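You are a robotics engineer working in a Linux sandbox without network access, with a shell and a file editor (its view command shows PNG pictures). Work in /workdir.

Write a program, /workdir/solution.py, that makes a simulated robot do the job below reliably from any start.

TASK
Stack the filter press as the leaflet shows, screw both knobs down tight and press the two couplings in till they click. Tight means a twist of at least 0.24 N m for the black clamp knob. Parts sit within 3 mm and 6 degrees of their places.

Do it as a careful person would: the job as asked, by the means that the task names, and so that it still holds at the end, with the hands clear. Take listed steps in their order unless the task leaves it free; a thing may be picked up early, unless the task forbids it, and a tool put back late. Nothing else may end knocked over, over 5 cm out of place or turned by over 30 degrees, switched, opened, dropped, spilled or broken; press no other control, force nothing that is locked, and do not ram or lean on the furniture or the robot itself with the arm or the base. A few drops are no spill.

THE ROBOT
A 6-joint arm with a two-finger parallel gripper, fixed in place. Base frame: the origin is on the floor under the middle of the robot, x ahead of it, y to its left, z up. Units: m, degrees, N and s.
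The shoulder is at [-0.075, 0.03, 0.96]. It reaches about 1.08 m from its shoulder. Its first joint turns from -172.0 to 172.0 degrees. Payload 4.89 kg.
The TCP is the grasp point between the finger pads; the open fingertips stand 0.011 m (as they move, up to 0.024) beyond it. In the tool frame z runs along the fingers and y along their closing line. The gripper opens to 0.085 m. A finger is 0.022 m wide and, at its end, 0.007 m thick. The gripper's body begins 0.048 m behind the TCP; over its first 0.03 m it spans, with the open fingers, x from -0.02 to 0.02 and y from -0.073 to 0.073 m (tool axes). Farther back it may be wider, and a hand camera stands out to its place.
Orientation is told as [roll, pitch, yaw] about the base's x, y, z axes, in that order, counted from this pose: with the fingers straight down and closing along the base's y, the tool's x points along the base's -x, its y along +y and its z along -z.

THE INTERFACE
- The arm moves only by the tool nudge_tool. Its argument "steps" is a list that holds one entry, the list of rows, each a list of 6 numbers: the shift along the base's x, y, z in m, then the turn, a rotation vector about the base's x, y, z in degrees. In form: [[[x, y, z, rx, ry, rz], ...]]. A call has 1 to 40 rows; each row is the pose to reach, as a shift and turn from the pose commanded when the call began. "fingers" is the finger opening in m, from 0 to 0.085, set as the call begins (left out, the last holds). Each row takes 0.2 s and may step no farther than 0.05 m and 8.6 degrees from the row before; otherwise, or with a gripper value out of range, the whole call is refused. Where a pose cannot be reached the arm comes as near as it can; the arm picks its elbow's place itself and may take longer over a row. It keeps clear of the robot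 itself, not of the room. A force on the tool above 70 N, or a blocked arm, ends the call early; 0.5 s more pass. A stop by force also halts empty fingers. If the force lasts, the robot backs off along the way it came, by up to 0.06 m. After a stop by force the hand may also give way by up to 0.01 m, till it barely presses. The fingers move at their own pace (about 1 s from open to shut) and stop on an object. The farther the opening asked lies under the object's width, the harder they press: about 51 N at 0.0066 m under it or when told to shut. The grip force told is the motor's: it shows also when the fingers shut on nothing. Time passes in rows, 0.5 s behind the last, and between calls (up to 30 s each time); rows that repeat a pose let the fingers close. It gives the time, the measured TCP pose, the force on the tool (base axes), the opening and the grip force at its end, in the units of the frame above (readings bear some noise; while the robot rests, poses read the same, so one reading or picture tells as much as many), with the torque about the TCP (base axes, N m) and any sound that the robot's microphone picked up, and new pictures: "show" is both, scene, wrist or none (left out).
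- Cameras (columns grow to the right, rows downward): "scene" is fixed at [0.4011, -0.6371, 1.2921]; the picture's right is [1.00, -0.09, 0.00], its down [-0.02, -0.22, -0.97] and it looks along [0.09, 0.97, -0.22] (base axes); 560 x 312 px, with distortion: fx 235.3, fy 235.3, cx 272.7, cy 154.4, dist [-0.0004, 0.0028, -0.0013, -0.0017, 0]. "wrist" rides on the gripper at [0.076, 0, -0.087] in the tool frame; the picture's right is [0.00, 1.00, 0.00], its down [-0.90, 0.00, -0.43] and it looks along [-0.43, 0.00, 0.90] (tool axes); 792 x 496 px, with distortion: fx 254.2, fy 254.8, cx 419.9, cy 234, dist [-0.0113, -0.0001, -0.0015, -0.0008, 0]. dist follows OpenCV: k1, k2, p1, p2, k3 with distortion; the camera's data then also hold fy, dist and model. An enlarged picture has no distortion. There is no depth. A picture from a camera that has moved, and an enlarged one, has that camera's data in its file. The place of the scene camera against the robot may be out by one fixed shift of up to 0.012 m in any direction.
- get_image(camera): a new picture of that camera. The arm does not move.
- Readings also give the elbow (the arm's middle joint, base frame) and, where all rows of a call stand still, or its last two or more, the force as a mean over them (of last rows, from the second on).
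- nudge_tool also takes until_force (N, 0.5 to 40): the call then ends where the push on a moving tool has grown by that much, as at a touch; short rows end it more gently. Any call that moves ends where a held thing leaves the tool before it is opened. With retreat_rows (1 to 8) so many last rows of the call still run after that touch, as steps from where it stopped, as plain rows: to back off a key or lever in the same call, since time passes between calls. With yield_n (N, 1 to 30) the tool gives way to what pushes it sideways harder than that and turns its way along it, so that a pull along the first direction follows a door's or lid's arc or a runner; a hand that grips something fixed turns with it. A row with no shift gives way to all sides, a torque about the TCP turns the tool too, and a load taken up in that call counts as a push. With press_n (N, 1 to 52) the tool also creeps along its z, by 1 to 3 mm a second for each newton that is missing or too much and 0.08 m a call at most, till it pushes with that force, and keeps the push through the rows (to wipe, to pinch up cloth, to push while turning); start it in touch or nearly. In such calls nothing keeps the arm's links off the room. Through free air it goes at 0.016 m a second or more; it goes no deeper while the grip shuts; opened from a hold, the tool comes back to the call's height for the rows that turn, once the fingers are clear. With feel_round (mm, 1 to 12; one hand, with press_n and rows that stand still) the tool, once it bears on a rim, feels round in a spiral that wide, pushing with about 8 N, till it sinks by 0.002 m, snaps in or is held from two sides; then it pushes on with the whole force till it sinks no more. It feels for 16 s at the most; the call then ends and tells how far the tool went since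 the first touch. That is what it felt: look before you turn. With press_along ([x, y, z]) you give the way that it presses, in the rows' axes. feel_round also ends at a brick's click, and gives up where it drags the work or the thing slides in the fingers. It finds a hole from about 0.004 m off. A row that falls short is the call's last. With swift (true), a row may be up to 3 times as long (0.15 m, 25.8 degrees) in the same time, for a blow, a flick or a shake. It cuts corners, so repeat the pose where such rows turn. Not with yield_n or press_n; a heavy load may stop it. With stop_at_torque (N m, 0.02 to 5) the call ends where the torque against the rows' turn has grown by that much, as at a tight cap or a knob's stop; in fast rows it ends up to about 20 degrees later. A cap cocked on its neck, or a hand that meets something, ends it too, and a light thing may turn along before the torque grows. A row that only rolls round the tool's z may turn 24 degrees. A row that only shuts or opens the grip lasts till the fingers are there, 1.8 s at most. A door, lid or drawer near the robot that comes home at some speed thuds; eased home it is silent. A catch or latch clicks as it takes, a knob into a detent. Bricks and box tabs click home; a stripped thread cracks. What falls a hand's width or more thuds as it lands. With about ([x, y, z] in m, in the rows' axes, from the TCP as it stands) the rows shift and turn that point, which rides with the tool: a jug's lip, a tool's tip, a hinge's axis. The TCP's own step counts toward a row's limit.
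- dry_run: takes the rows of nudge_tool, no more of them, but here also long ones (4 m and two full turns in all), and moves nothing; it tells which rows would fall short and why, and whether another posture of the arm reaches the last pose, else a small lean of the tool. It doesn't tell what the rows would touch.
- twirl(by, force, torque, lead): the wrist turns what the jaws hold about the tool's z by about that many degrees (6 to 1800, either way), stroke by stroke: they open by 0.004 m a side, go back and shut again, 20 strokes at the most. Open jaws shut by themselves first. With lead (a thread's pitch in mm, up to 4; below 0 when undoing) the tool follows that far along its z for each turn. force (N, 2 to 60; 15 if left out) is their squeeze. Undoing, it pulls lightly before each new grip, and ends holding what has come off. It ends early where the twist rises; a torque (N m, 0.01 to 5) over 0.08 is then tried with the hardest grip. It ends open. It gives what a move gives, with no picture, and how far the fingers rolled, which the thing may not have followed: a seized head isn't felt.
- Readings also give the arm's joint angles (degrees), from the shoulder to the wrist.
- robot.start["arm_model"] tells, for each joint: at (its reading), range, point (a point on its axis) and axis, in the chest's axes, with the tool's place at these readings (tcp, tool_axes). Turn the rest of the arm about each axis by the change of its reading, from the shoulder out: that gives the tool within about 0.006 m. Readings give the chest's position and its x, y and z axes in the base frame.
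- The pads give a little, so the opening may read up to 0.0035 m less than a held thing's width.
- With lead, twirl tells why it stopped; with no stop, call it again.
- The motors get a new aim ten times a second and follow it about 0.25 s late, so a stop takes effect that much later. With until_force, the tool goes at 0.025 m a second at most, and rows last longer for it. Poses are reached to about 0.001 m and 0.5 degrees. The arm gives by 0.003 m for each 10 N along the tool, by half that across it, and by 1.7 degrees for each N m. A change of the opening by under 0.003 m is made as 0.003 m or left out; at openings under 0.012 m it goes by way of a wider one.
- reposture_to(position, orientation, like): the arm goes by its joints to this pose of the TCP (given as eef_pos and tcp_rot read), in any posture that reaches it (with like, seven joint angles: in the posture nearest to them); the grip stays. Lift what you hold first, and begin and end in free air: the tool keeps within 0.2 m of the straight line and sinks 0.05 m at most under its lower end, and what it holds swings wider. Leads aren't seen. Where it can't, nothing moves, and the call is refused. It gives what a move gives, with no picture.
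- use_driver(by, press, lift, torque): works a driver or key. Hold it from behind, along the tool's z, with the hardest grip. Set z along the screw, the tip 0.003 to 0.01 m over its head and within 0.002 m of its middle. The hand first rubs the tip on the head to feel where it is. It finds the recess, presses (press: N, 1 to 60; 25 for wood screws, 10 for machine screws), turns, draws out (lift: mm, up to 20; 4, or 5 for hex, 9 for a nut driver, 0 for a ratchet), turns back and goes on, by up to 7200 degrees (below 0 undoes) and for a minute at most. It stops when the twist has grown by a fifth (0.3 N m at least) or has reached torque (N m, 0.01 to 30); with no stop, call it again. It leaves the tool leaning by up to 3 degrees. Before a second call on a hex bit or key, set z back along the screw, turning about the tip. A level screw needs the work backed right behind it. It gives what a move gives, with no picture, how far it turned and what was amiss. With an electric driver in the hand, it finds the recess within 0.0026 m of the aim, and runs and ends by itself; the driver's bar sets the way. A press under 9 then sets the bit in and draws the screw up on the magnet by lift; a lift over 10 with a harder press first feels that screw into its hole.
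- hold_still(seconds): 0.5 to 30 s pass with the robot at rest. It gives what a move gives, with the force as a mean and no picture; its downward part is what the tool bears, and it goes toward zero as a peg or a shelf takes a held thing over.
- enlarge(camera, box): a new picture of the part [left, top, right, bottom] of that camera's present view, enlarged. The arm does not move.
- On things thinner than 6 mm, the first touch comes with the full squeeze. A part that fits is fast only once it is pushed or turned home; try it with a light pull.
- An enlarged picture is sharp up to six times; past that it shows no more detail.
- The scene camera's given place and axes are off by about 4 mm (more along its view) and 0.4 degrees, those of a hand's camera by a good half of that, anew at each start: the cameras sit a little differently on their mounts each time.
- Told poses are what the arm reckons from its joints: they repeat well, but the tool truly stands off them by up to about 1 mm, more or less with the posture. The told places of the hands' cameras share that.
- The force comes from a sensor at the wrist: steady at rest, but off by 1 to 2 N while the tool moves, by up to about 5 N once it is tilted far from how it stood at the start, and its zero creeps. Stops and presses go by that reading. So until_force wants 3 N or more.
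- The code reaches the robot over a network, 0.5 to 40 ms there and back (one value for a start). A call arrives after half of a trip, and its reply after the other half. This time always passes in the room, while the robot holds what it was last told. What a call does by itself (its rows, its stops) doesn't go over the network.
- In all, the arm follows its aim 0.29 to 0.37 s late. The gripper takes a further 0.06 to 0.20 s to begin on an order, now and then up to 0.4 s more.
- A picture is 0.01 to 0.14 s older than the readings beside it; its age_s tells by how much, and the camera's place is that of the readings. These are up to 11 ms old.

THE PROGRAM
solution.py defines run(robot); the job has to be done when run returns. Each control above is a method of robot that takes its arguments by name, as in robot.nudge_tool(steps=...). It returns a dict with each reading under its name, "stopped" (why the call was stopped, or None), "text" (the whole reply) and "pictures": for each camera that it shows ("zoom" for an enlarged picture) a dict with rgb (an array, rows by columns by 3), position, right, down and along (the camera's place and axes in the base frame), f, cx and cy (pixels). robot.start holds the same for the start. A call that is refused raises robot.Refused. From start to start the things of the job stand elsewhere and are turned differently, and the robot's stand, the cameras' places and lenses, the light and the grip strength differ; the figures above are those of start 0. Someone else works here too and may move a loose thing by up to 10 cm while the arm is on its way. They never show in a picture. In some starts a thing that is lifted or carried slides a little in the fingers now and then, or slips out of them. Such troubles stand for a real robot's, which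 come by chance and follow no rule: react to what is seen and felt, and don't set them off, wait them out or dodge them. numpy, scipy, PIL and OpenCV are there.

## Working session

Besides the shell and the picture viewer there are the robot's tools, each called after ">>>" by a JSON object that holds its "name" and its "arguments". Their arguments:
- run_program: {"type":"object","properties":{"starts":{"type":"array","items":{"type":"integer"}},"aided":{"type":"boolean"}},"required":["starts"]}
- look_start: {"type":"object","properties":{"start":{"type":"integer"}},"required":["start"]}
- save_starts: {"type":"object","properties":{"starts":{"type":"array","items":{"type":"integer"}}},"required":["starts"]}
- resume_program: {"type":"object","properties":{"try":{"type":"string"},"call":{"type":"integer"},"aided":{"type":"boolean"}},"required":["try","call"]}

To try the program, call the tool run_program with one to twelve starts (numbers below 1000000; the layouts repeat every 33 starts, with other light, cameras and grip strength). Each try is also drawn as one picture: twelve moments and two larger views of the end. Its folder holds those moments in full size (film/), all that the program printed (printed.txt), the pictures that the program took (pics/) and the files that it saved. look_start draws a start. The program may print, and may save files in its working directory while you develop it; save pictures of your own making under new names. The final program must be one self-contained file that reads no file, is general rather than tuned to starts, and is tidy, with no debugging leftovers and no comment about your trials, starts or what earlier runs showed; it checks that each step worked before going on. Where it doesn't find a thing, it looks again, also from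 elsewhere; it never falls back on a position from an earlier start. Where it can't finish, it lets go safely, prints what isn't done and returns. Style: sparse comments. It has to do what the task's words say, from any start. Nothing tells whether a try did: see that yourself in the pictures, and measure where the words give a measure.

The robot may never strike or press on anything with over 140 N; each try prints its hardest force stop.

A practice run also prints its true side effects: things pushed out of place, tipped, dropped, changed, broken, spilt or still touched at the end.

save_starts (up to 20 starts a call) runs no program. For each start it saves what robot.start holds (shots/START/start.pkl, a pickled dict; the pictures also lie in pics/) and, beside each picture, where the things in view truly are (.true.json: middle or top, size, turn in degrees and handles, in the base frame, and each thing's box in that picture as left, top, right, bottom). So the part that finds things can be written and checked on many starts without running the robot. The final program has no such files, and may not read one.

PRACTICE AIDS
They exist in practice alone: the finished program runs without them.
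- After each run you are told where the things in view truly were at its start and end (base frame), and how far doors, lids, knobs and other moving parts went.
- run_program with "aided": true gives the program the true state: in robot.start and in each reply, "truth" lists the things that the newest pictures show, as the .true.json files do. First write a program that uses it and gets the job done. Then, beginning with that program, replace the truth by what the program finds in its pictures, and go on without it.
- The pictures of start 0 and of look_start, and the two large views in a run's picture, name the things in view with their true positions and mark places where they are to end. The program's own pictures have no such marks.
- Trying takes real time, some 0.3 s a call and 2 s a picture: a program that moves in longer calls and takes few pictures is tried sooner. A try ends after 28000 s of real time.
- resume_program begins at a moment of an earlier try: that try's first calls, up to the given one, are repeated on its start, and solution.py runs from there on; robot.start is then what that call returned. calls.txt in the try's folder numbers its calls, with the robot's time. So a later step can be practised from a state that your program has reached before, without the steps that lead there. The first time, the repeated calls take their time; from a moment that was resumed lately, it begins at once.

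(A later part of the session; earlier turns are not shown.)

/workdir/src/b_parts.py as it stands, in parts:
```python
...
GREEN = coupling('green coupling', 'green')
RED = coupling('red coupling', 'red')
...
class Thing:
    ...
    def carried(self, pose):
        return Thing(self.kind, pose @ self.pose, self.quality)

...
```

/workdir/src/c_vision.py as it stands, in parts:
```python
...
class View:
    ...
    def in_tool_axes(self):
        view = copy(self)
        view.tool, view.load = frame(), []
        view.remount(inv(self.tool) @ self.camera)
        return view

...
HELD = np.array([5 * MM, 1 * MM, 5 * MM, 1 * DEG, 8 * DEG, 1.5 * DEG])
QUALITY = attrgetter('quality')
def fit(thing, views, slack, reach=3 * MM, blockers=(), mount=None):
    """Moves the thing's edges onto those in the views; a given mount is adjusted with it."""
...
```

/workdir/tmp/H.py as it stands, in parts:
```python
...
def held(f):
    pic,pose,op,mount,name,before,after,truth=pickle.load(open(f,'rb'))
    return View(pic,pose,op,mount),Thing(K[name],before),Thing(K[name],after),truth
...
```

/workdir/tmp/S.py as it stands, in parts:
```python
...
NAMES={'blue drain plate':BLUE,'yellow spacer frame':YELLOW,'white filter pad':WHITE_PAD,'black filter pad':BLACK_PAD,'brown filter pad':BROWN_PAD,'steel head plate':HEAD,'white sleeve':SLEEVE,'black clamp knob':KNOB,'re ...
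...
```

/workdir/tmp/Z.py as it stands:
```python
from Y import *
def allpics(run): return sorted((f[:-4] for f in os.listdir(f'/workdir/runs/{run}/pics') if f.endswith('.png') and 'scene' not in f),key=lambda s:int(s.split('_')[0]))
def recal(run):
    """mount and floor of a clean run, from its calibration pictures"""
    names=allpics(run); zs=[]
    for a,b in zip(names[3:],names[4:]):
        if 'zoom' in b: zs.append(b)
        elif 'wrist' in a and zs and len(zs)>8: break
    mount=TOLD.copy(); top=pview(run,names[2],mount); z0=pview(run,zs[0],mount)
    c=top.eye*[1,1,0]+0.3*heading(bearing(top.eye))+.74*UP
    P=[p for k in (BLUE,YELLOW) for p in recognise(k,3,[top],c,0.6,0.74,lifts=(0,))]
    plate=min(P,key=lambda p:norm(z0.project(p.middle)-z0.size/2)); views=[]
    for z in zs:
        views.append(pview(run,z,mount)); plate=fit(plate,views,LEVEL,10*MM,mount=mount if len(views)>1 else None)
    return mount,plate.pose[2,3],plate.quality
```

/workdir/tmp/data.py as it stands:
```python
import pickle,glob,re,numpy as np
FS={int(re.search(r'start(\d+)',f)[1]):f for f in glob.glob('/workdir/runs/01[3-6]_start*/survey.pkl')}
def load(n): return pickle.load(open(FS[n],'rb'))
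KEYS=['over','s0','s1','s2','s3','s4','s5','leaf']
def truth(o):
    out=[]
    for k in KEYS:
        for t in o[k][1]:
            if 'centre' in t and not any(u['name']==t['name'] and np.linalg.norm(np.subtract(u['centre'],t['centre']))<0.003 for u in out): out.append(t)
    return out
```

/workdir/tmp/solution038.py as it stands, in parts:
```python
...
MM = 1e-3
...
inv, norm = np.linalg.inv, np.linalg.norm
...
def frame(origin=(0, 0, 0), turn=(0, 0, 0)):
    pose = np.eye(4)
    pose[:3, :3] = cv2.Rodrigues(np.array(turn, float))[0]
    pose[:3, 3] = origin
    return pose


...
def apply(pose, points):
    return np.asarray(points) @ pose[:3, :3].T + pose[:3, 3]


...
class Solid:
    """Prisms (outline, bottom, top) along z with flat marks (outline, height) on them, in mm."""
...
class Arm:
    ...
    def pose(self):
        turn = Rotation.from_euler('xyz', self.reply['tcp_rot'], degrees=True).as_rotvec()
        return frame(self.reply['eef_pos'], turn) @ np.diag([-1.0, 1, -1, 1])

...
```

```bash
cd /workdir && sed -n 1,290p src/f_job.py
```

```text
# ---------------------------------------------------------------- the job

HOVER = 0.05
PLAY = 2.8 * MM
TIGHTENING = 0.42    # N m, with a reserve over the 0.24 asked for
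PITCH = 1.25         # mm
# Turn and lean in degrees, shift to the side and distance in m.
CALIBRATION_VIEWS = [
    (0, 0, 0, 0.2), (0, 0, 0.26, 0.29), (0, 0, -0.26, 0.29), (90, 0, 0.2, 0.29), (90, 0, 0, 0.2),
    (45, 0, 0, 0.09), (135, 0, 0, 0.09), (135, 0, 0, 0.2), (90, -25, 0, 0.17), (0, -30, 0, 0.15),
    (0, 20, 0, 0.15), (-90, -25, 0, 0.17), (-135, 0, 0, 0.2), (-135, 0, 0, 0.09), (-45, 0, 0, 0.09)]


class Job:
    def __init__(self, robot):
        self.robot, self.arm = robot, Arm(robot)
        self.floor = 0.74    # a first guess at the bench's height; calibrate() measures it
        self.press = self.ground = None
        self.bounds = None   # the room between the walls, for looking round
        self.leaflets, self.loose, self.views = [], [], []
        self.failed = []     # the hand's poses in grasps that went wrong
        self.suspect = None  # the part of the latest such grasp
        self.held = None     # the part in the fingers, in tool axes
        self.placed = None   # the part that is on the press but not yet home
        self.head_shift = np.zeros(3)   # how the head plate has used its play on the rods
        self.step = self.surveys = self.calibrations = 0

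    # ------------------------------------------------------------ what is where

    def seat(self, step):
        shift = self.head_shift * (RECIPE[step] is RED)
        return Thing(RECIPE[step], nudged(self.press.pose @ seat_in_press(step), shift))

    def assembly(self, steps=None):
        return [self.press] + [self.seat(i) for i in range(self.step if steps is None else steps)]

    def known(self):
        return self.assembly() + self.leaflets + self.loose

    def room(self, without=None, wary=False):
        things = [thing for thing in self.known() + [self.placed] if thing and thing is not without]
        return Room(self.ground, things, wary)

    def outlook(self, azimuth, radius, height, lean):
        position = self.arm.hub * [1, 1, 0] + radius * heading(azimuth) + (self.floor + height) * UP
        return tool_pose(position, azimuth + np.pi, lean)

    def look(self):
        view = self.arm.look()
        view.load = [self.held.carried(view.tool)] if self.held else []
        return view

    def can_look_from(self, pose):
        return self.arm.reaches(pose) and self.bounds.clearance(self.arm.body(pose, WIDE_OPEN)) >= 14 * MM

    def look_from(self, pose):
        if self.bounds:
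            self.travel(pose, self.bounds)
        else:
            self.arm.follow([pose])
        if not self.held and self.arm.opening < 0.08:
            self.arm.fingers(WIDE_OPEN)
        return self.look()

    def spot_press(self, views, centre, half):
        def fitted(pose):
            pose = nudged(pose, (self.floor - pose[2, 3]) * UP)
            stack = [Thing(RECIPE[i], pose @ seat_in_press(i)) for i in range(self.step)]
            return fit(Thing(PRESS, pose), views, FLAT, 10 * MM, stack)

        found = [fitted(self.press.pose)] if self.press else []
        if not found or found[0].quality < 0.6:
            bases = recognise(BASE, 3, views, centre, half, self.floor, lifts=(0,))
            found += [fitted(base.pose) for base in bases]
        found = [press for press in found if press.quality > PRESS.match]
        self.press = max(found, key=QUALITY, default=self.press)
        return bool(found)

    def find_press(self):
        for azimuth, lean in np.array([(10, -8), (-10, 0), (25, 0), (-35, -8), (40, -8)]) * DEG:
            view = self.look_from(self.outlook(azimuth, 0.5, 0.53, lean))
            if self.spot_press([view], self.arm.hub + 0.75 * heading(azimuth), 0.65):
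                return view
        raise Trouble('the press is not in sight')

    def views_round(self, plate):
        towards = bearing(self.arm.hub - plate.middle)
        poses = [tool_pose(plate.middle, towards + turn * DEG, lean * DEG) @ frame((-0.025, side, -distance))
                 for turn, lean, side, distance in CALIBRATION_VIEWS]
        return [pose for pose in poses if self.can_look_from(pose)]

    def calibrate(self):
        """Looks at one plate from all round to learn how the camera sits and how high the bench is."""
        arm, self.bounds = self.arm, None
        views = [self.find_press()]
        views.append(self.look_from(self.outlook(bearing(self.press.middle - arm.hub), 0.52, 0.5, 0)))
        self.spot_press(views[1:], self.press.middle, 0.25)
        self.bounds = Room(Ground(self.press.middle, self.floor).fence(views, arm.hub), self.assembly())
        plates = [plate for kind in (BLUE, YELLOW)
                  for plate in recognise(kind, 3, views[1:], self.press.middle, 0.5, self.floor, lifts=(0,))]
        if not plates:
            raise Trouble('no plate is in sight')
        spot = apply(self.press.pose, (-0.15, 0, 0))
        plates.sort(key=lambda plate: 20 * norm(plate.middle - spot) - len(self.views_round(plate)))
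        plate, views, mount = plates[self.calibrations % len(plates)], [], arm.mount.copy()
        self.calibrations += 1
        for pose in self.views_round(plate):
            views.append(arm.zoom(self.look_from(pose), plate.cloud))
            views[-1].remount(mount)
            plate = fit(plate, views, LEVEL, 10 * MM, mount=mount if len(views) > 1 else None)
        if plate.quality < 0.85 or len(views) < 9:
            raise Trouble('the views of the plate do not agree')
        arm.mount, self.floor = mount, plate.pose[2, 3]
        self.ground = Ground(self.press.middle, self.floor)

    def survey(self):
        """Finds all that is left on the bench; each survey looks from somewhat other places."""
        azimuth = bearing(self.press.middle - self.arm.hub) + (0, 9, -9)[self.surveys % 3] * DEG
        height = (0.36, 0.32)[self.surveys % 2]
        self.surveys += 1
        poses = [self.outlook(azimuth + turn * DEG, radius, height, lean * DEG)
                 for turn, radius, lean in ((-24, 0.52, 8), (0, 0.52, 8), (27, 0.52, 8),
                                            (25, 0.76, -8), (0, 0.76, -8), (-22, 0.76, -8))]
        views = [self.look_from(pose) for pose in poses if self.can_look_from(pose)]
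        if not self.spot_press(views, self.press.middle, 0.25):
            self.find_press()
            raise Trouble('the press is not where it was')
        assembly, behind = self.assembly(), apply(self.press.pose, (0.2, 0, 0))
        self.leaflets = recognise(LEAFLET, 1, views, behind, 0.3, self.floor, assembly, lifts=(0,))
        standing, left = assembly + self.leaflets, RECIPE[self.step + bool(self.held):]
        self.loose = [thing.settled(self.floor) for kind in dict.fromkeys(left) for thing in
                      recognise(kind, left.count(kind), views, self.press.middle, 0.55, self.floor, standing)
                      if thing.quality > kind.match + 0.05]
        self.views = views
        self.ground.carve(views, self.known(), self.arm.hub)

    def missing(self):
        left = RECIPE[self.step:]
        return [kind for kind in dict.fromkeys(left)
                if left.count(kind) > sum(thing.kind is kind for thing in self.loose)]

    def inspect(self, guess, known):
        """Looks at a rough match again, enlarged and from up to three places; the part, or None."""
        views = [view for view in self.views if view.sees(guess.cloud, known).mean() > 0.5]
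        views.sort(key=lambda view: norm(view.eye - guess.middle))
        around = np.r_[guess.cloud - 8 * MM, guess.cloud + 8 * MM]
        zooms = [self.arm.zoom(self.look_from(view.tool), around) for view in views[:3]]
        seen = tumble(guess, zooms, self.floor, known, 0.08) if zooms else None
        if not seen:
            return None
        square = fit(seen.settled(self.floor, 2 * MM), zooms, FLAT, 2 * MM, known)
        return square if square.quality > seen.quality - 0.08 else seen

    def check_doubtful(self):
        """Inspects parts that match poorly or have just been missed; returns those that lie otherwise."""
        strays, suspect, self.suspect = [], self.suspect, None
        for thing in list(self.loose):
            missed = suspect and suspect.kind is thing.kind and norm(suspect.middle - thing.middle) < 0.03
            if missed or thing.quality < thing.kind.match + (0.17 if thing.kind is SLEEVE else 0.1):
                self.loose.remove(thing)
                seen = self.inspect(thing, self.known())
                if seen:
                    self.loose.append(seen)
                    if not seen.same_as(thing, 4 * MM):
                        strays.append(seen)
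        return strays

    def find_missing(self):
        """Searches the survey's pictures for parts that have fallen awkwardly."""
        strays = []
        for kind in self.missing():
            known = self.known()
            guesses = rummage(kind, self.views, self.press.middle, self.floor, known)
            found = list(islice(filter(None, (self.inspect(guess, known) for guess in guesses)), 1))
            strays += found
            self.loose += found
        return strays

    def measure(self, thing, view, slack, blockers, reach=3 * MM):
        """Fits a thing in an enlarged picture; None if it is not about where it was thought to be."""
        zoom = self.arm.zoom(view, thing.cloud)
        thing = fit(thing, [zoom], slack, reach, blockers)
        if thing.quality > thing.kind.match and coloured_right(thing, [view], blockers, shaded=True):
            return thing
        return None

    def measure_press(self, view):
        stack = self.assembly(self.step + bool(self.placed))[1:]
        press = self.measure(self.press, view, FLAT, stack, 5 * MM)
        if not press:
            raise Trouble('the press is not where it was')
        self.press = press

    def measure_held(self, strict=True):
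        kind, view = self.held.kind, self.look()
        zoom = self.arm.zoom(view, view.load[0].cloud).in_tool_axes()
        slack = HELD * [kind is not SLEEVE, 1, 1, 1, 0.1 if kind.form == 'coupling' else 1, 1]
        fits = [fit(self.held, [zoom], slack, reach) for reach in (2 * MM, 7 * MM)]
        if max(map(QUALITY, fits)) < 0.57:
            slides = product(np.array([-0.8, 0, 0.8]) * slack[0], [0], np.array([0, 4, 8]) * MM)
            fits += [fit(self.held.carried(frame(slide)), [zoom], slack, 2.5 * MM) for slide in slides]
        held = max(fits, key=QUALITY)
        if held.quality > (0.45 if kind is SLEEVE else 0.5):
            self.held = held
        elif strict:
            raise Trouble(f'the {kind.name} is not in the fingers as it should be')
        return view

    # ------------------------------------------------------------ taking and putting down

    def travel(self, goal, room=None):
        load = self.held.cloud if self.held else np.zeros((0, 3))
        self.arm.follow(plan_route(self.arm, room or self.room(), self.arm.aim, goal, self.arm.opening, load))

    def carry(self, goal):
        """Carries the held part low over the bench to a free place near goal, then up and over."""
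        arm, room = self.arm, self.room()
        places = room.open_places(0.07)
        ways = 2 * norm(places - goal[:3, 3], axis=1) + norm(places - arm.aim[:3, 3], axis=1)
        for place in places[np.argsort(ways)[:30]]:
            low = nudged(goal, place + 0.04 * UP - self.held.carried(goal).pose[:3, 3])
            if arm.reaches(low) and room.clearance(arm.body(low, arm.opening)) >= 14 * MM:
                self.travel(low)
                break
        self.travel(goal)

    def lower(self, goal, force=6):
        """Goes down to goal, feeling its way; tells by how much a touch stopped it short."""
        touched = self.arm.steer(goal, 5 * MM, until_force=force)
        return self.arm.pose[2, 3] - goal[2, 3] if touched else 0.0

    def bear_down(self, unloaded, force, done):
        """Builds up a downward push in small steps, giving way sideways, unless done() ends it."""
        for _ in range(40):
            push = self.arm.force - unloaded
            if done() or push[2] > force - 2 and norm(push[:2]) < 1.5:
                return
            step = np.r_[0.15 * push[:2], np.clip(0.3 * (push[2] - force), -1.5, 1.5)]
            self.arm.line(nudged(self.arm.aim, step * MM))

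    def grasp_for(self, thing):
        """Near an askew or missed part, the grasp keeps clear of all that has ever stood there if it can."""
        def plan(wary):
            return plan_grasp(self.arm, self.room(thing, wary), thing, failed=self.failed)

        missed = any(norm(pose[:3, 3] - thing.middle) < 0.04 for pose in self.failed)
        return (missed or thing.askew > DEG) and plan(wary=True) or plan(wary=False)

    def choose(self, kind):
        options = [(self.grasp_for(thing), thing) for thing in self.loose if thing.kind is kind]
        if not any(grasp for grasp, _ in options):
            raise Trouble(f'no {kind.name} is in sight and within reach')
        return min((option for option in options if option[0]), key=lambda option: option[0].cost)[1]

    def grip(self, kind, grasp, pose):
        arm = self.arm
        # A thin pad that lies on something is only caught with the fingertips on that surface.
        skim = 9 * MM * (kind in PADS and grasp.height > -2 * MM)
        opening = grasp.width + 8 * MM if skim else grasp.opening
        arm.steer(nudged(pose, 0.035 * grasp.up), fingers=opening)
        arm.steer(nudged(pose, 0.03 * grasp.up))
        short = self.lower(nudged(pose, -skim * grasp.up))
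        if short > skim + (7 * MM if kind in PADS and not skim else 3 * MM):
            raise Trouble(f'something is in the way of the {kind.name}')
        if skim:
            arm.steer(nudged(arm.pose, (fingertip(grasp.width) - fingertip(opening)) * grasp.up))
        elif short:
            arm.rise(1 * MM)
        arm.fingers(grasp.width - (3 * MM if kind in PADS else 5 * MM))
        if abs(arm.opening - grasp.width) > 4.5 * MM or arm.reply['grasp_force'] < 5:
            raise Trouble(f'the fingers missed the {kind.name}')

    def pick_up(self, thing):
        """Takes a loose part; tells whether it can go into the press as it is now held."""
        arm, kind, grasp = self.arm, thing.kind, self.grasp_for(thing)
        if not grasp:
            raise Trouble(f'the {kind.name} is out of reach')
        arm.fingers(min(grasp.width + 30 * MM, WIDE_OPEN))
        self.failed.append(grasp.pose)
        self.suspect = thing
        self.travel(nudged(grasp.pose, HOVER * UP))
        slack = FLAT if kind.form != 'plate' else FREE if thing.askew > DEG else LEVEL
        seen = self.measure(thing, self.look(), slack, self.assembly(), 5 * MM)
        if not seen:
            raise Trouble(f'the {kind.name} is not where it was')
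        self.grip(kind, grasp, seen.pose @ inv(thing.pose) @ grasp.pose)
        self.loose.remove(thing)
        self.held = seen.carried(inv(arm.pose)).gripped()
        by_the_rods = norm((seen.middle - self.press.middle)[:2]) < 0.1 and seen.middle[2] > self.floor + 0.03
        over_the_rods = self.floor + (ROD_TOP + 10) * MM - seen.cloud[:, 2].min()
```

```bash
cd /workdir && sed -n 291,600p src/f_job.py
```

```text
        arm.rise(max(HOVER, over_the_rods * by_the_rods), 10 * MM)
        self.measure_held()
        self.failed.pop()
        self.suspect = None
        return grasp.direct

    def release(self):
        self.arm.fingers(min(self.arm.opening + 14 * MM, WIDE_OPEN))
        self.held = None

    def put_down(self):
        """Sets the held part on a free place from which it can be taken well."""
        arm, kind = self.arm, self.held.kind
        pose, part = plan_rest(arm, self.room(), self.held, arm.aim)
        planned = self.held
        self.travel(nudged(pose, 0.03 * UP))
        self.measure_held(strict=False)
        slid = self.held.carried(pose).middle - planned.carried(pose).middle
        short = self.lower(nudged(pose, -1 * MM * UP - slid), force=4)
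        self.release()
        arm.rise(HOVER)
        self.loose.append(part)
        if short > 5 * MM:
            raise Trouble(f'the {kind.name} may not lie flat')

    def fenced_in(self, thing):
        """Tells whether the stack would make a part that is still easy to take hard to take."""
        if norm(thing.middle - self.press.middle) > 0.2:
            return False
        later = Room(self.ground, self.assembly(RECIPE.index(thing.kind)) + self.leaflets)
        now, then = self.grasp_for(thing), plan_grasp(self.arm, later, thing)
        return now and (not then or then.cost > now.cost + 5)

    # ------------------------------------------------------------ fitting

    def over_press(self, azimuth, shift=(0, 0, 0)):
        position = apply(self.press.pose, (ROD_TOP * MM + HOVER) * UP + shift)
        return tool_pose(position, azimuth) @ frame((-0.04, 0, 0))

    def aligned(self, seat, height):
        """The tool's pose that holds the part this high over its seat."""
        def turned(yaw):
            return nudged(seat.pose, height * UP, yaw * UP) @ inv(self.held.pose)

        if seat.kind.form == 'plate':
            return min(turned(0), turned(np.pi), key=lambda pose: abs(self.arm.joints(pose)[5] - 0.3))
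        return turned(bearing(-self.press.pose[:, 0]) - bearing(turned(0)[:, 0]))

    def find_seat(self):
        """The next part's seat, measured anew."""
        view = self.look()
        self.measure_press(view)
        if RECIPE[self.step].form == 'coupling':
            head = self.seat(RECIPE.index(HEAD))
            seen = self.measure(head, view, LEVEL, self.assembly()[len(STACK) + 1:])
            if seen:
                self.head_shift = np.clip(seen.middle - head.middle, -1 * MM, 1 * MM) * [1, 1, 0]
        return self.seat(self.step)

    def thread_on(self, seat, mouth):
        """Leads the held plate or sleeve down as far as the hand has room; tells whether it is on."""
        arm, end = self.arm, 2 * MM
        room, hand = Room(self.ground, self.assembly()), hand_cloud(round(arm.opening / MM))
        if seat.kind.form == 'plate':
            while room.clearance(apply(self.aligned(seat, end - MM), hand)) < 2 * MM:
                end += MM
        short = self.lower(self.aligned(seat, end))
        for _ in range(3):
            if 5 * MM < short < mouth - end - 8 * MM:
                short = self.lower(nudged(arm.pose, -short * UP), force=9)
        return mouth - end - short > 8 * MM

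    def depth(self, seat, mouth):
        return mouth + seat.pose[2, 3] - self.held.carried(self.arm.pose).pose[2, 3]

    def set_on_thread(self, seat, mouth):
        """Seats the held knob on its rod's tip, free of side load; tells whether it is there."""
        unloaded = self.arm.force
        self.lower(self.aligned(seat, mouth - 7 * MM))
        self.bear_down(unloaded, 4.5, lambda: self.depth(seat, mouth) > 8 * MM)
        return 1.5 * MM < self.depth(seat, mouth) < 8 * MM

    def plug_in(self, seat, mouth, feel):
        """Pushes the held coupling in till it stands firmly; tells whether it does."""
        arm = self.arm
        arm.fingers(seat.kind.width - 8 * MM)
        unloaded = arm.force
        self.lower(self.aligned(seat, mouth - 6 * MM), force=4)
        if self.depth(seat, mouth) < -3 * MM:
            return False
        if feel:
            arm.send([arm.aim] * 2, press_n=9, press_along=[0, 0, -1], feel_round=3)
        self.bear_down(unloaded, 25, lambda: self.depth(seat, mouth) > 5.2 * MM)
        arm.line(arm.pose)
        self.measure_held(strict=False)
        return self.depth(seat, mouth) > 3.2 * MM and self.held.carried(arm.pose).tilt < 6 * DEG

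    def insert(self):
        """Brings the held part onto its rods or into its socket."""
        arm, kind, seat = self.arm, self.held.kind, self.seat(self.step)
        plugs = kind.form == 'coupling'
        mouth = STEM * MM if plugs else self.floor + ROD_TOP * MM - seat.pose[2, 3]
        azimuth = bearing(self.aligned(seat, 0)[:, 0])
        lookout = self.over_press(azimuth, (-0.07 * (kind.form == 'plate' or kind is GREEN), 0, 0))
        enter = self.set_on_thread if kind is KNOB else self.thread_on
        for attempt in range(6):
            if attempt:
                self.travel(lookout)
                seat = self.find_seat()
            (self.travel if attempt else self.carry)(self.aligned(seat, mouth + 20 * MM))
            press = fit(self.press, [self.measure_held()], FLAT, 5 * MM, self.assembly()[1:])
            if attempt or plugs or press.quality > 0.5 and press.same_as(self.press, 1.5 * MM):
                for gap in (8 * MM, 4 * MM):
                    arm.steer(self.aligned(seat, mouth + gap), 5 * MM)
                if self.plug_in(seat, mouth, feel=attempt > 1) if plugs else enter(seat, mouth):
                    self.placed = self.held.carried(arm.pose)
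                    return
                arm.rise(15 * MM, 5 * MM)
        raise Trouble(f'the {kind.name} does not go into its place')

    def tighten(self):
        """Turns the knob between the fingers until it takes the tightening twist."""
        self.held = None
        for _ in range(5):
            self.arm.reply = self.robot.twirl(by=1080, force=15, torque=TIGHTENING, lead=PITCH)
            self.arm.aim = self.arm.pose
            if 'rose to the torque asked for' in self.arm.reply['text']:
                return
            if self.arm.opening < KNOB.width / 2:
                break
        raise Trouble('the knob does not get tight')

    def retighten(self, knob):
        grasp = plan_grasp(self.arm, Room(self.ground, self.assembly(len(STACK)) + self.leaflets), knob, True)
        if not grasp:
            raise Trouble('the knob is out of reach')
        self.travel(nudged(grasp.pose, 0.03 * UP))
        self.arm.steer(nudged(grasp.pose, 0.025 * UP), fingers=grasp.opening)
        if self.lower(grasp.pose) > 3 * MM:
            raise Trouble('something is in the way of the knob')
        self.tighten()
        self.arm.rise(0.03)

    def click_in(self, seat):
        """Presses a coupling with the shut fingers; tells how far it then stands out, if it is there."""
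        arm = self.arm
        top = apply(seat.pose, (seat.kind.height + fingertip(0)) * UP)
        home = tool_pose(top, bearing(-self.press.pose[:, 0 if seat.kind is GREEN else 1]))
        self.travel(nudged(home, HOVER * UP))
        arm.fingers(0)
        arm.steer(nudged(home, 16 * MM * UP))
        unloaded, height = arm.force, None
        if self.lower(nudged(home, -8 * MM * UP)):
            try:
                self.bear_down(unloaded, 62, lambda: arm.clicked or arm.pose[2, 3] < top[2] + 0.5 * MM)
            except Trouble:
                if not arm.clicked:
                    raise
            height = arm.pose[2, 3] - top[2]
        arm.line(nudged(home, HOVER * UP), 10 * MM)
        return height

    def sight(self, seat):
        """The part as it is seen over its seat, or None."""
        view, kind = self.look(), seat.kind
        zoom = self.arm.zoom(view, np.r_[seat.cloud, seat.cloud + 10 * MM * UP])
        guesses = [Thing(kind, nudged(seat.pose, lift * MM * UP, turn * DEG * UP))
                   for lift, turn in (product((0, 4, 8), (0, 10, 20)) if kind is KNOB else [(0, 0)])]
        seen = max((fit(guess, [zoom], LEVEL, 3 * MM, self.assembly()) for guess in guesses), key=QUALITY)
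        if (seen.quality > kind.match and norm((seen.middle - seat.middle)[:2]) < PLAY
                and coloured_right(seen, [view], self.assembly(), shaded=True)):
            return seen
        return None

    def finish(self, tight=False):
        """Sees the part on the press home; tells whether there is one."""
        kind = RECIPE[self.step]
        azimuth = bearing(self.arm.aim[:, 0] if kind.form == 'plate' else -self.press.pose[:, 0])
        for _ in range(3):
            self.travel(self.over_press(azimuth))
            self.arm.fingers(WIDE_OPEN)
            self.placed, seat = None, self.find_seat()
            if kind.form == 'coupling':
                self.placed = seat.carried(frame(STEM * MM * UP))
                height = self.click_in(seat)
            else:
                self.placed = self.sight(seat)
                height = self.placed and (self.placed.middle - seat.middle)[2]
            play = 1.8 * MM if kind.form == 'coupling' else PLAY
            if height is None or height < play and (tight or kind is not KNOB):
                self.step, self.placed = self.step + (height is not None), None
                return height is not None
            if kind is KNOB:
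                self.retighten(self.placed)
                tight = True
        raise Trouble(f'the {kind.name} does not come home')

    def fetch(self, kind):
        thing = self.choose(kind)
        for _ in range(4):
            if self.pick_up(thing):
                return
            self.put_down()
            thing = self.loose[-1]
        raise Trouble(f'the {kind.name} cannot be taken well')

    def fit_next(self):
        arm, kind = self.arm, RECIPE[self.step]
        self.fetch(kind)
        self.insert()
        if kind is KNOB:
            self.tighten()
        else:
            self.release()
        if kind.form == 'coupling':
            arm.line(arm.aim @ frame((0, 0, -0.04)), 10 * MM)
        else:
            arm.line(lifted(arm, arm.aim, self.floor + ROD_TOP * MM + HOVER)[0])
        if not self.finish(tight=True):
            raise Trouble(f'the {kind.name} is not in its place')
        if kind is KNOB and RECIPE[self.step] is not KNOB:
            self.retighten(self.seat(self.step - 2))

    # ------------------------------------------------------------ the whole

    def back_off(self):
        """Opens fingers that hold nothing, and goes straight up."""
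        arm = self.arm
        arm.send([arm.aim] * 4)
        if arm.reply['grasp_force'] < 5 or arm.opening < 3 * MM:
            self.held = None
        if not self.held:
            arm.fingers(min(arm.opening + 10 * MM, WIDE_OPEN))
        arm.line(lifted(arm, arm.aim, self.floor + ROD_TOP * MM + HOVER)[0], 15 * MM)

    def take_stock(self):
        self.back_off()
        if not self.ground:
            self.calibrate()
        self.survey()
        if self.held:
            self.put_down()
        strays = self.check_doubtful()
        if self.placed or RECIPE[self.step] in self.missing():
            self.finish()
        strays += self.find_missing()
        self.ground.carve(self.views, self.known(), self.arm.hub)
        fenced = [thing for thing in self.loose if thing not in strays and self.fenced_in(thing)]
        for thing in strays + fenced:
            self.pick_up(thing)
            self.put_down()

    def work(self):
        troubles = []
        while self.step < len(RECIPE) and troubles.count(self.step) < 10:
            try:
                self.take_stock()
                while self.step < len(RECIPE):
                    self.fit_next()
            except Exception as trouble:    # whatever went wrong, the next round looks afresh
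                print('Trouble:', trouble)
                troubles.append(self.step)

    def withdraw(self):
        self.back_off()
        if self.held:
            self.put_down()
        self.arm.follow(lifted(self.arm, self.arm.aim, self.floor + 0.36))


def run(robot):
    job = Job(robot)
    job.work()
    try:
        job.withdraw()
    except (Trouble, robot.Refused) as trouble:
        print('Trouble:', trouble)
    left = [kind.name for kind in RECIPE[job.step:]]
    print('Not fitted: ' + ', '.join(left) if left else 'The filter press is assembled.')
```

```bash
cd /workdir; cat tmp/t55.py; echo ------; cat tmp/t65.py; echo -----; cat tmp/S.py; ls runs | tail -15
```

```text
from Y import *
import S
closes=[]; helds=[]
for run in sorted(os.path.basename(r) for r in glob.glob('/workdir/runs/03[57]_start*')):
    for l in open(f'/workdir/runs/{run}/log.txt'):
        m=re.match(r'#(\d+)   measure (\w+ coupling) q[\d.]+ .* err \[(.*)\]',l)
        if m:
            c=int(m[1]); j=state_at(run,c)
            try: v=pview(run,picname(run,c),j.arm.mount,0.046)
            except Exception as e: continue
            ts=[t for t in j.loose if t.kind.name==m[2]]
            if not ts: continue
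            t=ts[0]
            if norm(v.project(t.middle)-v.size/2)>120: continue
            t=fit(t,[v],FLAT,5*MM)
            if t.quality>0.48: closes.append((t,v,j.floor,t.middle-np.array(m[3].split(),float)*MM))
        m=re.match(r'#(\d+) t\d+ s\d+ measure_held (\w+ coupling) q',l)
        if m:
            v,a,b,T=held(f'/workdir/runs/{run}/held{int(m[1]):04d}.pkl'); u=[u for u in T if NAMES.get(u['name']) is a.kind]
            helds.append((v,a,b,np.array(u[0]['centre']) if u else None))
print(len(closes),len(helds))
def model(r,z0,z1,stem,rb,barbs,extra=()):
    return Solid([(circle(stem),0.3,STEM),(circle(r),z0,z1),(circle(rb),z1,46)],[(circle(5),z) for z in barbs]+[(circle(2.7),46)]+list(extra),1.2)
for a in ((8,12.2,29.5,4.5,4.2,(34,38,42)),(8.2,12.2,29.5,4.5,4.2,(34,38,42)),(8.4,12.2,29.5,4.5,4.2,(34,38,42)),(8.2,12.5,29.5,4.5,4.2,(34,38,42)),(8,12.2,29.5,4.5,4.2,()),(8,12.2,29.5,4.5,4.6,()),(8,12.2,29.5,4.8,4.2,(34,38,42)),(8,12.2,29.5,4.2,4.2,(34,38,42))):
    RED.solid=GREEN.solid=model(*a)
    r=[fit(Thing(t.kind,nudged(t.pose,(f+a[0]*MM-t.pose[2,3])*UP)),[v],FLAT,5*MM) for t,v,f,u in closes]; q=np.array([t.quality for t in r])
    e=np.array([(t.middle-c[3])@t.pose[:3,:3] for t,c in zip(r,closes)])*1e3
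    h=[fit(b,[v.in_tool_axes()],HELD*[1,1,1,1,.1,1],2*MM) for v,_,b,u in helds]; qh=np.array([t.quality for t in h])
    d=np.array([t.pose[:3,3]-c[2].pose[:3,3] for t,c in zip(h,helds)])*1e3
    print(a,'close min %.2f med %.2f'%(q.min(),np.median(q)),'held min %.2f p10 %.2f med %.2f'%(qh.min(),np.percentile(qh,10),np.median(qh)),np.median(d,0).round(2))
------
from Z import *
import collections
files=sorted(f for p in ('035','037','040') for f in glob.glob(f'/workdir/runs/{p}_start*/held*.pkl'))[int(sys.argv[1])::2]
out=[]
for f in files:
    v,a,b,T=held(f)
    if a.kind.form=='plate' and norm((a.pose-b.pose)[:3,3])<1.5*MM: continue
    tool=v.tool; v=v.in_tool_axes(); kind=a.kind; slack=HELD*[kind is not SLEEVE,1,1,1,.1 if kind.form=='coupling' else 1,1]
    old=max((fit(a,[v],slack,r) for r in (2*MM,7*MM)),key=QUALITY)
    grid=[fit(a.carried(frame((x*MM*(kind is not SLEEVE),0,z*MM))),[v],slack,2.5*MM) for x,z in product((-4,0,4),(0,4,8))]
    new=max(grid,key=QUALITY); u=[np.array(u['centre']) for u in T if NAMES.get(u['name']) is kind and 'centre' in u]
    err=lambda t:min([norm(t.carried(tool).middle-c)*1e3 for c in u],default=-1)
    out.append((f[14:],kind.name,old.quality,new.quality,norm(old.middle-new.middle)*1e3,err(old),err(new),(old.pose-a.pose)[:3,3]*1e3,(new.pose-a.pose)[:3,3]*1e3,max([g.quality for g in grid if norm(g.middle-max(new,old,key=QUALITY).middle)>1.5*MM],default=0)))
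pickle.dump(out,open(f'hh{sys.argv[1]}.pkl','wb'))
-----
import glob,sys,time,pickle
exec(compile(''.join(open(f).read() for f in sorted(glob.glob('/workdir/src/*.py'))),'SRC','exec'))
from data import *
np.set_printoptions(precision=4,suppress=True,linewidth=170)
NAMES={'blue drain plate':BLUE,'yellow spacer frame':YELLOW,'white filter pad':WHITE_PAD,'black filter pad':BLACK_PAD,'brown filter pad':BROWN_PAD,'steel head plate':HEAD,'white sleeve':SLEEVE,'black clamp knob':KNOB,'red inlet coupling':RED,'green outlet coupling':GREEN}
def toolof(p,rot):
    T=frame(p); T[:3,:3]=Rotation.from_euler('xyz',rot,degrees=True).as_matrix()@np.diag([-1.,1,-1]); return T
def toldof(p): return frame(p['position'],Rotation.from_matrix(np.c_[p['right'],p['down'],p['along']]).as_rotvec())
def viewof(o,k,m=frame()): T=toolof(o[k][2],o[k][3]); return View(o[k][0],T,0.085,inv(T)@toldof(o[k][0])@m)
def overlay(view,things,scale=2,im=None):
    im=cv2.resize(view.image,None,fx=scale,fy=scale,interpolation=cv2.INTER_CUBIC).clip(0,255).astype(np.uint8)
    for t in things:
        P=apply(t.pose,t.kind.solid.edges(apply(inv(t.pose),view.eye))[0]); P=P[view.sees(P)]
        for u in (view.project(P)+.5)*scale-.5: cv2.circle(im,tuple(np.round(u*16).astype(int).tolist()),10,(255,0,255),-1,cv2.LINE_AA,4)
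    return im
MOUNTS=pickle.load(open('/workdir/tmp/mounts.pkl','rb'))
def cview(o,k,n): return viewof(o,k,MOUNTS[n])
038_start50
038_start52
040_start34
040_start37
040_start39
040_start42
040_start43
040_start46
040_start47
040_start51
040_start53
040_start54
040_start55
040_start56
041_start53
```

```bash
cd /workdir/tmp && cat > t67.py <<'EOF'
from Y import *
import S
helds=[]
for f in sorted(f for p in ('037','040') for f in glob.glob(f'/workdir/runs/{p}_start*/held*.pkl')):
    v,a,b,T=held(f)
    if a.kind.form!='coupling': continue
    u=[u for u in T if NAMES.get(u['name']) is a.kind and 'centre' in u]
    helds.append((f,v.in_tool_axes(),a,b,apply(inv(v.tool),np.array(u[0]['centre'])) if u else None))
print(len(helds),sum(h[4] is not None for h in helds))
C=circle
models={
 'now':([(C(4.5),0.3,12),(C(8.3),12.3,29.5),(C(4.2),29.5,46)],[(C(5),z) for z in (34,38,42)]+[(C(2.7),46)]),
 'r8':([(C(4.5),1,12),(C(8.0),12.8,29.1),(C(4.2),29.8,46)],[(C(4.9),z) for z in (34,38,42)]+[(C(2.7),46)]),
 'r8.1':([(C(4.5),0.8,12),(C(8.1),12.6,29.3),(C(4.2),29.8,46)],[(C(4.9),z) for z in (34,38,42)]+[(C(2.7),46)]),
 'r8tip':([(C(4.5),1,12),(C(8.0),12.8,29.1),(C(4.2),29.8,46)],[(C(4.9),z) for z in (34,38,42)]+[(C(2.7),46),(C(3.4),0),(C(7.2),12),(C(7.2),30)]),
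 'r8nob':([(C(4.5),1,12),(C(8.0),12.8,29.1),(C(4.4),29.8,46)],[]),
}
for name,(p,m) in models.items():
    RED.solid=GREEN.solid=Solid(p,m,1.2)
    qs,spread,errs=[],[],[]
    for f,v,a,b,u in helds:
        k=RED if a.kind.name==RED.name else GREEN
        sl=HELD*[1,1,1,1,.1,1]
        rs=[max((fit(Thing(k,b.pose).carried(frame(d)),[v],sl,r) for r in (2*MM,7*MM)),key=QUALITY) for d in ((0,0,0),(0,0,-3*MM),(2*MM,0,2*MM))]
        qs.append(rs[0].quality); spread.append(max(norm(r.middle-rs[0].middle) for r in rs)*1e3)
        if u is not None: errs.append((rs[0].middle-u)*1e3)
    qs,spread,errs=map(np.array,(qs,spread,errs))
    print(name,'q min %.2f p10 %.2f med %.2f'%(qs.min(),np.percentile(qs,10),np.median(qs)),'spread med %.2f p90 %.2f max %.2f'%(np.median(spread),np.percentile(spread,90),spread.max()), ('err med',np.median(errs,0).round(2),'sd',errs.std(0).round(2)) if len(errs) else '',flush=True)
EOF
export OMP_NUM_THREADS=1; time python3 t67.py
```

```text
214 114
now q min 0.30 p10 0.65 med 0.72 spread med 4.12 p90 10.70 max 17.68 ('err med', array([-0.39,  0.08, -0.03]), 'sd', array([0.75, 0.41, 0.82]))
r8 q min 0.28 p10 0.68 med 0.77 spread med 8.69 p90 15.08 max 18.35 ('err med', array([ 1.22,  0.1 , -1.68]), 'sd', array([0.91, 0.41, 0.98]))
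r8.1 q min 0.28 p10 0.67 med 0.74 spread med 4.95 p90 12.43 max 17.41 ('err med', array([ 0.86,  0.1 , -1.37]), 'sd', array([0.84, 0.41, 0.88]))
r8tip q min 0.33 p10 0.71 med 0.78 spread med 7.16 p90 13.60 max 17.95 ('err med', array([ 0.93,  0.1 , -1.26]), 'sd', array([0.61, 0.41, 0.8 ]))
r8nob q min 0.48 p10 0.60 med 0.71 spread med 1.11 p90 12.91 max 25.51 ('err med', array([ 1.34,  0.11, -1.58]), 'sd', array([1.02, 0.43, 1.19]))
real	1m35.969s
user	1m32.078s
sys	0m2.090s
```

```bash
cd /workdir/tmp && cat > t68.py <<'EOF'
from Y import *
import S
helds=[]
for f in sorted(f for p in ('040',) for f in glob.glob(f'/workdir/runs/{p}_start*/held*.pkl')):
    v,a,b,T=held(f)
    if a.kind.form!='coupling': continue
    u=[u for u in T if NAMES.get(u['name']) is a.kind and 'centre' in u]
    helds.append((f,v.in_tool_axes(),a,b,apply(inv(v.tool),np.array(u[0]['centre'])) if u else None))
for f,v,a,b,u in helds[::5]:
    sl=HELD*[1,1,1,1,.1,1]
    print(f[14:],a.kind.name,'mid',(b.middle*1e3).round(1),'axis',b.pose[:3,2].round(2),'true',None if u is None else (u*1e3).round(1))
    for d in ((0,0,0),(0,0,-3*MM),(0,0,-5*MM),(2*MM,0,2*MM)):
        print('    ',np.array(d)*1e3,*[('q%.2f'%t.quality,((t.middle-b.middle)*1e3).round(1).tolist()) for t in (fit(b.carried(frame(d)),[v],sl,r) for r in (2*MM,7*MM))])
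EOF
export OMP_NUM_THREADS=1; time python3 t68.py
```

```text
040_start34/held0492.pkl green coupling mid [-1.6 -0.1 22.9] axis [0.92 0.   0.4 ] true None
     [0. 0. 0.] ('q0.80', [-0.0, -0.0, -0.0]) ('q0.80', [-0.0, -0.0, -0.0])
     [ 0.  0. -3.] ('q0.79', [0.0, -0.0, -0.0]) ('q0.80', [0.0, -0.0, -0.0])
     [ 0.  0. -5.] ('q0.51', [-3.7, -0.1, -2.0]) ('q0.80', [0.0, -0.0, -0.1])
     [2. 0. 2.] ('q0.44', [4.8, 0.0, -0.6]) ('q0.80', [-0.0, -0.0, 0.0])
040_start34/held0569.pkl red coupling mid [ 0.5 -0.2 18. ] axis [-1.    0.    0.08] true None
     [0. 0. 0.] ('q0.76', [0.2, -0.0, -0.3]) ('q0.77', [0.3, 0.0, -0.4])
     [ 0.  0. -3.] ('q0.44', [-0.9, -0.0, -1.7]) ('q0.76', [0.3, 0.0, -0.4])
     [ 0.  0. -5.] ('q0.43', [-2.8, -0.0, -1.0]) ('q0.43', [-2.9, -0.0, -0.9])
     [2. 0. 2.] ('q0.45', [3.4, -0.0, 0.4]) ('q0.77', [0.2, 0.0, -0.3])
040_start37/held0556.pkl green coupling mid [ 1.2  0.1 17.4] axis [-1.    0.    0.01] true None
     [0. 0. 0.] ('q0.76', [0.3, 0.0, -0.4]) ('q0.76', [0.3, 0.0, -0.4])
     [ 0.  0. -3.] ('q0.53', [1.6, 0.0, -2.8]) ('q0.76', [0.4, 0.0, -0.5])
     [ 0.  0. -5.] ('q0.44', [-1.0, 0.0, -3.3]) ('q0.46', [-1.0, 0.0, -3.3])
     [2. 0. 2.] ('q0.38', [0.5, 0.0, 3.9]) ('q0.76', [0.2, 0.0, -0.4])
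040_start37/held0621.pkl red coupling mid [-4.7  0.1 20.1] axis [-0.7  -0.   -0.71] true None
     [0. 0. 0.] ('q0.75', [0.0, -0.0, -0.0]) ('q0.76', [0.0, -0.0, -0.0])
     [ 0.  0. -3.] ('q0.78', [-1.4, -0.0, 1.3]) ('q0.75', [0.1, -0.0, -0.1])
     [ 0.  0. -5.] ('q0.48', [-2.4, 0.0, -3.4]) ('q0.28', [5.6, 0.4, -11.4])
     [2. 0. 2.] ('q0.55', [3.2, 0.0, 2.5]) ('q0.38', [-7.3, -0.7, 13.0])
040_start39/held0667.pkl green coupling mid [-5.8 -0.  22. ] axis [-0.71  0.   -0.71] true None
     [0. 0. 0.] ('q0.72', [-0.2, -0.1, 0.2]) ('q0.67', [0.0, 0.0, -0.0])
     [ 0.  0. -3.] ('q0.46', [4.1, 0.0, -5.7]) ('q0.46', [4.1, -0.2, -5.7])
     [ 0.  0. -5.] ('q0.55', [-1.2, -0.1, -4.5]) ('q0.54', [-1.4, -0.1, -4.4])
     [2. 0. 2.] ('q0.52', [2.2, -0.0, 3.5]) ('q0.39', [-6.4, -0.1, 12.1])
040_start42/held0555.pkl green coupling mid [ 2.2 -0.1 16.5] axis [-1.   -0.01  0.02] true None
     [0. 0. 0.] ('q0.75', [0.2, 0.0, -0.2]) ('q0.74', [0.2, 0.0, -0.2])
     [ 0.  0. -3.] ('q0.48', [0.6, -0.0, -3.3]) ('q0.74', [0.2, 0.0, -0.3])
     [ 0.  0. -5.] ('q0.39', [-1.5, -0.0, -2.6]) ('q0.37', [-1.5, -0.0, -2.6])
     [2. 0. 2.] ('q0.42', [-0.6, -0.1, 4.9]) ('q0.75', [0.1, 0.0, -0.2])
040_start42/held0628.pkl red coupling mid [-4.8 -0.1 19.8] axis [-0.71  0.   -0.7 ] true None
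     [0. 0. 0.] ('q0.64', [-0.1, 0.0, 0.1]) ('q0.66', [0.1, -0.0, -0.0])
     [ 0.  0. -3.] ('q0.38', [4.8, 0.2, -8.5]) ('q0.66', [0.1, -0.0, -0.1])
     [ 0.  0. -5.] ('q0.54', [-0.1, 0.0, -5.6]) ('q0.43', [5.5, 0.3, -11.1])
     [2. 0. 2.] ('q0.56', [4.3, -0.0, 1.2]) ('q0.33', [-4.6, 0.2, 9.8])
040_start43/held0516.pkl green coupling mid [-6.4  0.1 22.1] axis [-0.71  0.   -0.71] true None
     [0. 0. 0.] ('q0.79', [0.0, -0.0, -0.0]) ('q0.74', [0.8, -0.0, -0.8])
     [ 0.  0. -3.] ('q0.33', [5.9, -0.4, -10.8]) ('q0.34', [6.6, -0.5, -11.4])
     [ 0.  0. -5.] ('q0.50', [-2.6, -0.1, -3.1]) ('q0.55', [-4.1, 0.0, -1.5])
     [2. 0. 2.] ('q0.60', [2.8, -0.0, 2.8]) ('q0.58', [2.6, -0.0, 3.1])
040_start43/held0586.pkl red coupling mid [-5.1  0.  21.3] axis [-0.71 -0.   -0.7 ] true None
     [0. 0. 0.] ('q0.76', [0.1, -0.0, -0.1]) ('q0.75', [0.1, -0.0, -0.1])
     [ 0.  0. -3.] ('q0.41', [3.2, -0.2, -6.0]) ('q0.76', [0.2, -0.0, -0.2])
     [ 0.  0. -5.] ('q0.48', [-1.5, -0.1, -4.3]) ('q0.34', [3.8, -0.3, -9.6])
     [2. 0. 2.] ('q0.56', [2.9, 0.0, 2.7]) ('q0.41', [-7.2, -0.1, 13.0])
040_start46/held0703.pkl green coupling mid [-5.9 -0.2 22. ] axis [-0.71  0.01 -0.7 ] true None
     [0. 0. 0.] ('q0.63', [1.4, 0.0, -1.3]) ('q0.66', [1.5, 0.0, -1.5])
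     [ 0.  0. -3.] ('q0.35', [6.8, -0.2, -11.6]) ('q0.54', [-2.4, -0.0, -3.2])
     [ 0.  0. -5.] ('q0.56', [-3.4, -0.0, -2.3]) ('q0.57', [-3.3, -0.0, -2.3])
     [2. 0. 2.] ('q0.50', [5.4, -0.0, 0.1]) ('q0.40', [-6.4, 0.4, 11.6])
040_start46/held0795.pkl red coupling mid [6.9 0.2 6.7] axis [-0.71 -0.02 -0.71] true None
     [0. 0. 0.] ('q0.30', [-1.1, -0.1, 2.1]) ('q0.30', [-1.1, -0.1, 2.1])
     [ 0.  0. -3.] ('q0.17', [0.7, 0.1, -4.1]) ('q0.19', [4.0, -0.4, -5.7])
     [ 0.  0. -5.] ('q0.20', [0.1, 0.3, -4.7]) ('q0.19', [3.3, -0.4, -5.0])
     [2. 0. 2.] ('q0.73', [-9.2, -0.4, 16.6]) ('q0.73', [-9.1, -0.4, 16.5])
040_start46/held0856.pkl red coupling mid [-2.8 -0.1 20.3] axis [-0.72 -0.   -0.7 ] true None
     [0. 0. 0.] ('q0.69', [0.1, 0.0, -0.1]) ('q0.69', [0.1, 0.0, -0.1])
     [ 0.  0. -3.] ('q0.59', [2.9, 0.2, -4.4]) ('q0.69', [0.1, 0.0, -0.1])
     [ 0.  0. -5.] ('q0.51', [1.6, 0.2, -7.5]) ('q0.47', [-1.5, 0.1, -4.2])
     [2. 0. 2.] ('q0.58', [0.9, 0.0, 4.7]) ('q0.51', [-0.9, -0.0, 6.5])
040_start47/held0616.pkl green coupling mid [-6.3  0.2 22.1] axis [-0.71 -0.   -0.71] true None
     [0. 0. 0.] ('q0.73', [-0.1, 0.0, 0.1]) ('q0.46', [4.0, 0.1, -5.4])
     [ 0.  0. -3.] ('q0.38', [0.3, -0.0, -2.0]) ('q0.45', [4.1, 0.0, -5.5])
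     [ 0.  0. -5.] ('q0.45', [-0.9, 0.0, -4.9]) ('q0.38', [0.8, 0.0, -7.8])
     [2. 0. 2.] ('q0.38', [-6.4, -0.6, 12.1]) ('q0.35', [-6.5, -0.1, 12.3])
040_start51/held0542.pkl green coupling mid [ 0.7 -0.2 18.1] axis [-1.   -0.    0.01] true None
     [0. 0. 0.] ('q0.74', [0.1, 0.0, -0.1]) ('q0.74', [0.1, -0.0, -0.2])
     [ 0.  0. -3.] ('q0.43', [-1.1, 0.1, -1.8]) ('q0.74', [0.2, -0.0, -0.3])
     [ 0.  0. -5.] ('q0.42', [-2.0, 0.0, -2.2]) ('q0.40', [-2.1, 0.0, -2.1])
     [2. 0. 2.] ('q0.39', [2.3, -0.0, 1.8]) ('q0.74', [0.1, -0.0, -0.1])
040_start51/held0631.pkl red coupling mid [-4.3 -0.2 21. ] axis [-0.71  0.   -0.71] true None
     [0. 0. 0.] ('q0.73', [-0.0, -0.0, 0.0]) ('q0.73', [-0.0, -0.0, 0.0])
     [ 0.  0. -3.] ('q0.71', [-0.4, -0.0, 0.4]) ('q0.74', [0.1, 0.0, -0.1])
     [ 0.  0. -5.] ('q0.56', [-3.5, -0.0, -2.2]) ('q0.40', [2.8, 0.2, -8.6])
     [2. 0. 2.] ('q0.56', [3.1, -0.0, 2.5]) ('q0.38', [-5.3, 0.3, 11.0])
040_start53/held0621.pkl green coupling mid [-4.1 -0.1 20.1] axis [-0.71 -0.   -0.71] true None
     [0. 0. 0.] ('q0.72', [0.0, -0.0, 0.0]) ('q0.71', [-0.0, -0.0, 0.0])
     [ 0.  0. -3.] ('q0.69', [-0.1, -0.0, 0.1]) ('q0.72', [0.1, -0.0, -0.1])
     [ 0.  0. -5.] ('q0.45', [-2.5, 0.0, -3.3]) ('q0.32', [2.3, 0.2, -8.0])
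     [2. 0. 2.] ('q0.53', [3.5, 0.0, 2.1]) ('q0.32', [-5.4, 0.1, 10.8])
040_start54/held0623.pkl red coupling mid [-5.1 -0.  22.7] axis [-0.71 -0.   -0.7 ] true None
     [0. 0. 0.] ('q0.73', [0.0, 0.0, -0.0]) ('q0.73', [0.1, 0.0, -0.1])
     [ 0.  0. -3.] ('q0.31', [3.3, -0.1, -5.9]) ('q0.71', [0.2, 0.0, -0.2])
     [ 0.  0. -5.] ('q0.42', [-0.1, -0.1, -5.9]) ('q0.42', [2.2, -0.2, -8.4])
     [2. 0. 2.] ('q0.55', [3.3, 0.0, 2.3]) ('q0.42', [-6.4, 0.6, 12.6])
040_start55/held0511.pkl green coupling mid [-5.2 -0.2 20.5] axis [-0.71 -0.   -0.71] true None
     [0. 0. 0.] ('q0.75', [-0.1, -0.0, 0.1]) ('q0.75', [0.1, -0.0, -0.1])
     [ 0.  0. -3.] ('q0.69', [-0.1, -0.0, 0.1]) ('q0.75', [0.2, -0.0, -0.2])
     [ 0.  0. -5.] ('q0.49', [-3.0, -0.0, -2.7]) ('q0.48', [-3.4, -0.0, -2.3])
     [2. 0. 2.] ('q0.59', [1.6, 0.1, 4.1]) ('q0.59', [1.5, 0.1, 4.2])
040_start55/held0588.pkl red coupling mid [-3.9 -0.3 20.1] axis [-0.71  0.01 -0.7 ] true None
     [0. 0. 0.] ('q0.76', [0.0, 0.1, -0.0]) ('q0.73', [-0.1, -0.0, 0.1])
     [ 0.  0. -3.] ('q0.57', [0.5, -0.1, -0.7]) ('q0.72', [-0.1, 0.2, 0.1])
     [ 0.  0. -5.] ('q0.44', [-2.0, -0.0, -3.8]) ('q0.35', [5.5, -0.1, -11.4])
     [2. 0. 2.] ('q0.57', [3.0, 0.2, 2.6]) ('q0.39', [-7.3, 0.6, 13.1])
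040_start56/held0507.pkl green coupling mid [-6.3 -0.2 21.2] axis [-0.71 -0.   -0.71] true None
     [0. 0. 0.] ('q0.82', [-0.0, 0.0, 0.0]) ('q0.74', [0.9, -0.0, -0.9])
     [ 0.  0. -3.] ('q0.47', [0.4, -0.1, -6.0]) ('q0.48', [0.3, -0.0, -5.9])
     [ 0.  0. -5.] ('q0.53', [-1.8, -0.1, -3.7]) ('q0.52', [-1.7, -0.1, -3.8])
     [2. 0. 2.] ('q0.36', [-3.9, 0.5, 9.2]) ('q0.42', [-6.0, 0.6, 11.2])
real	0m6.548s
user	0m5.797s
sys	0m0.568s
```

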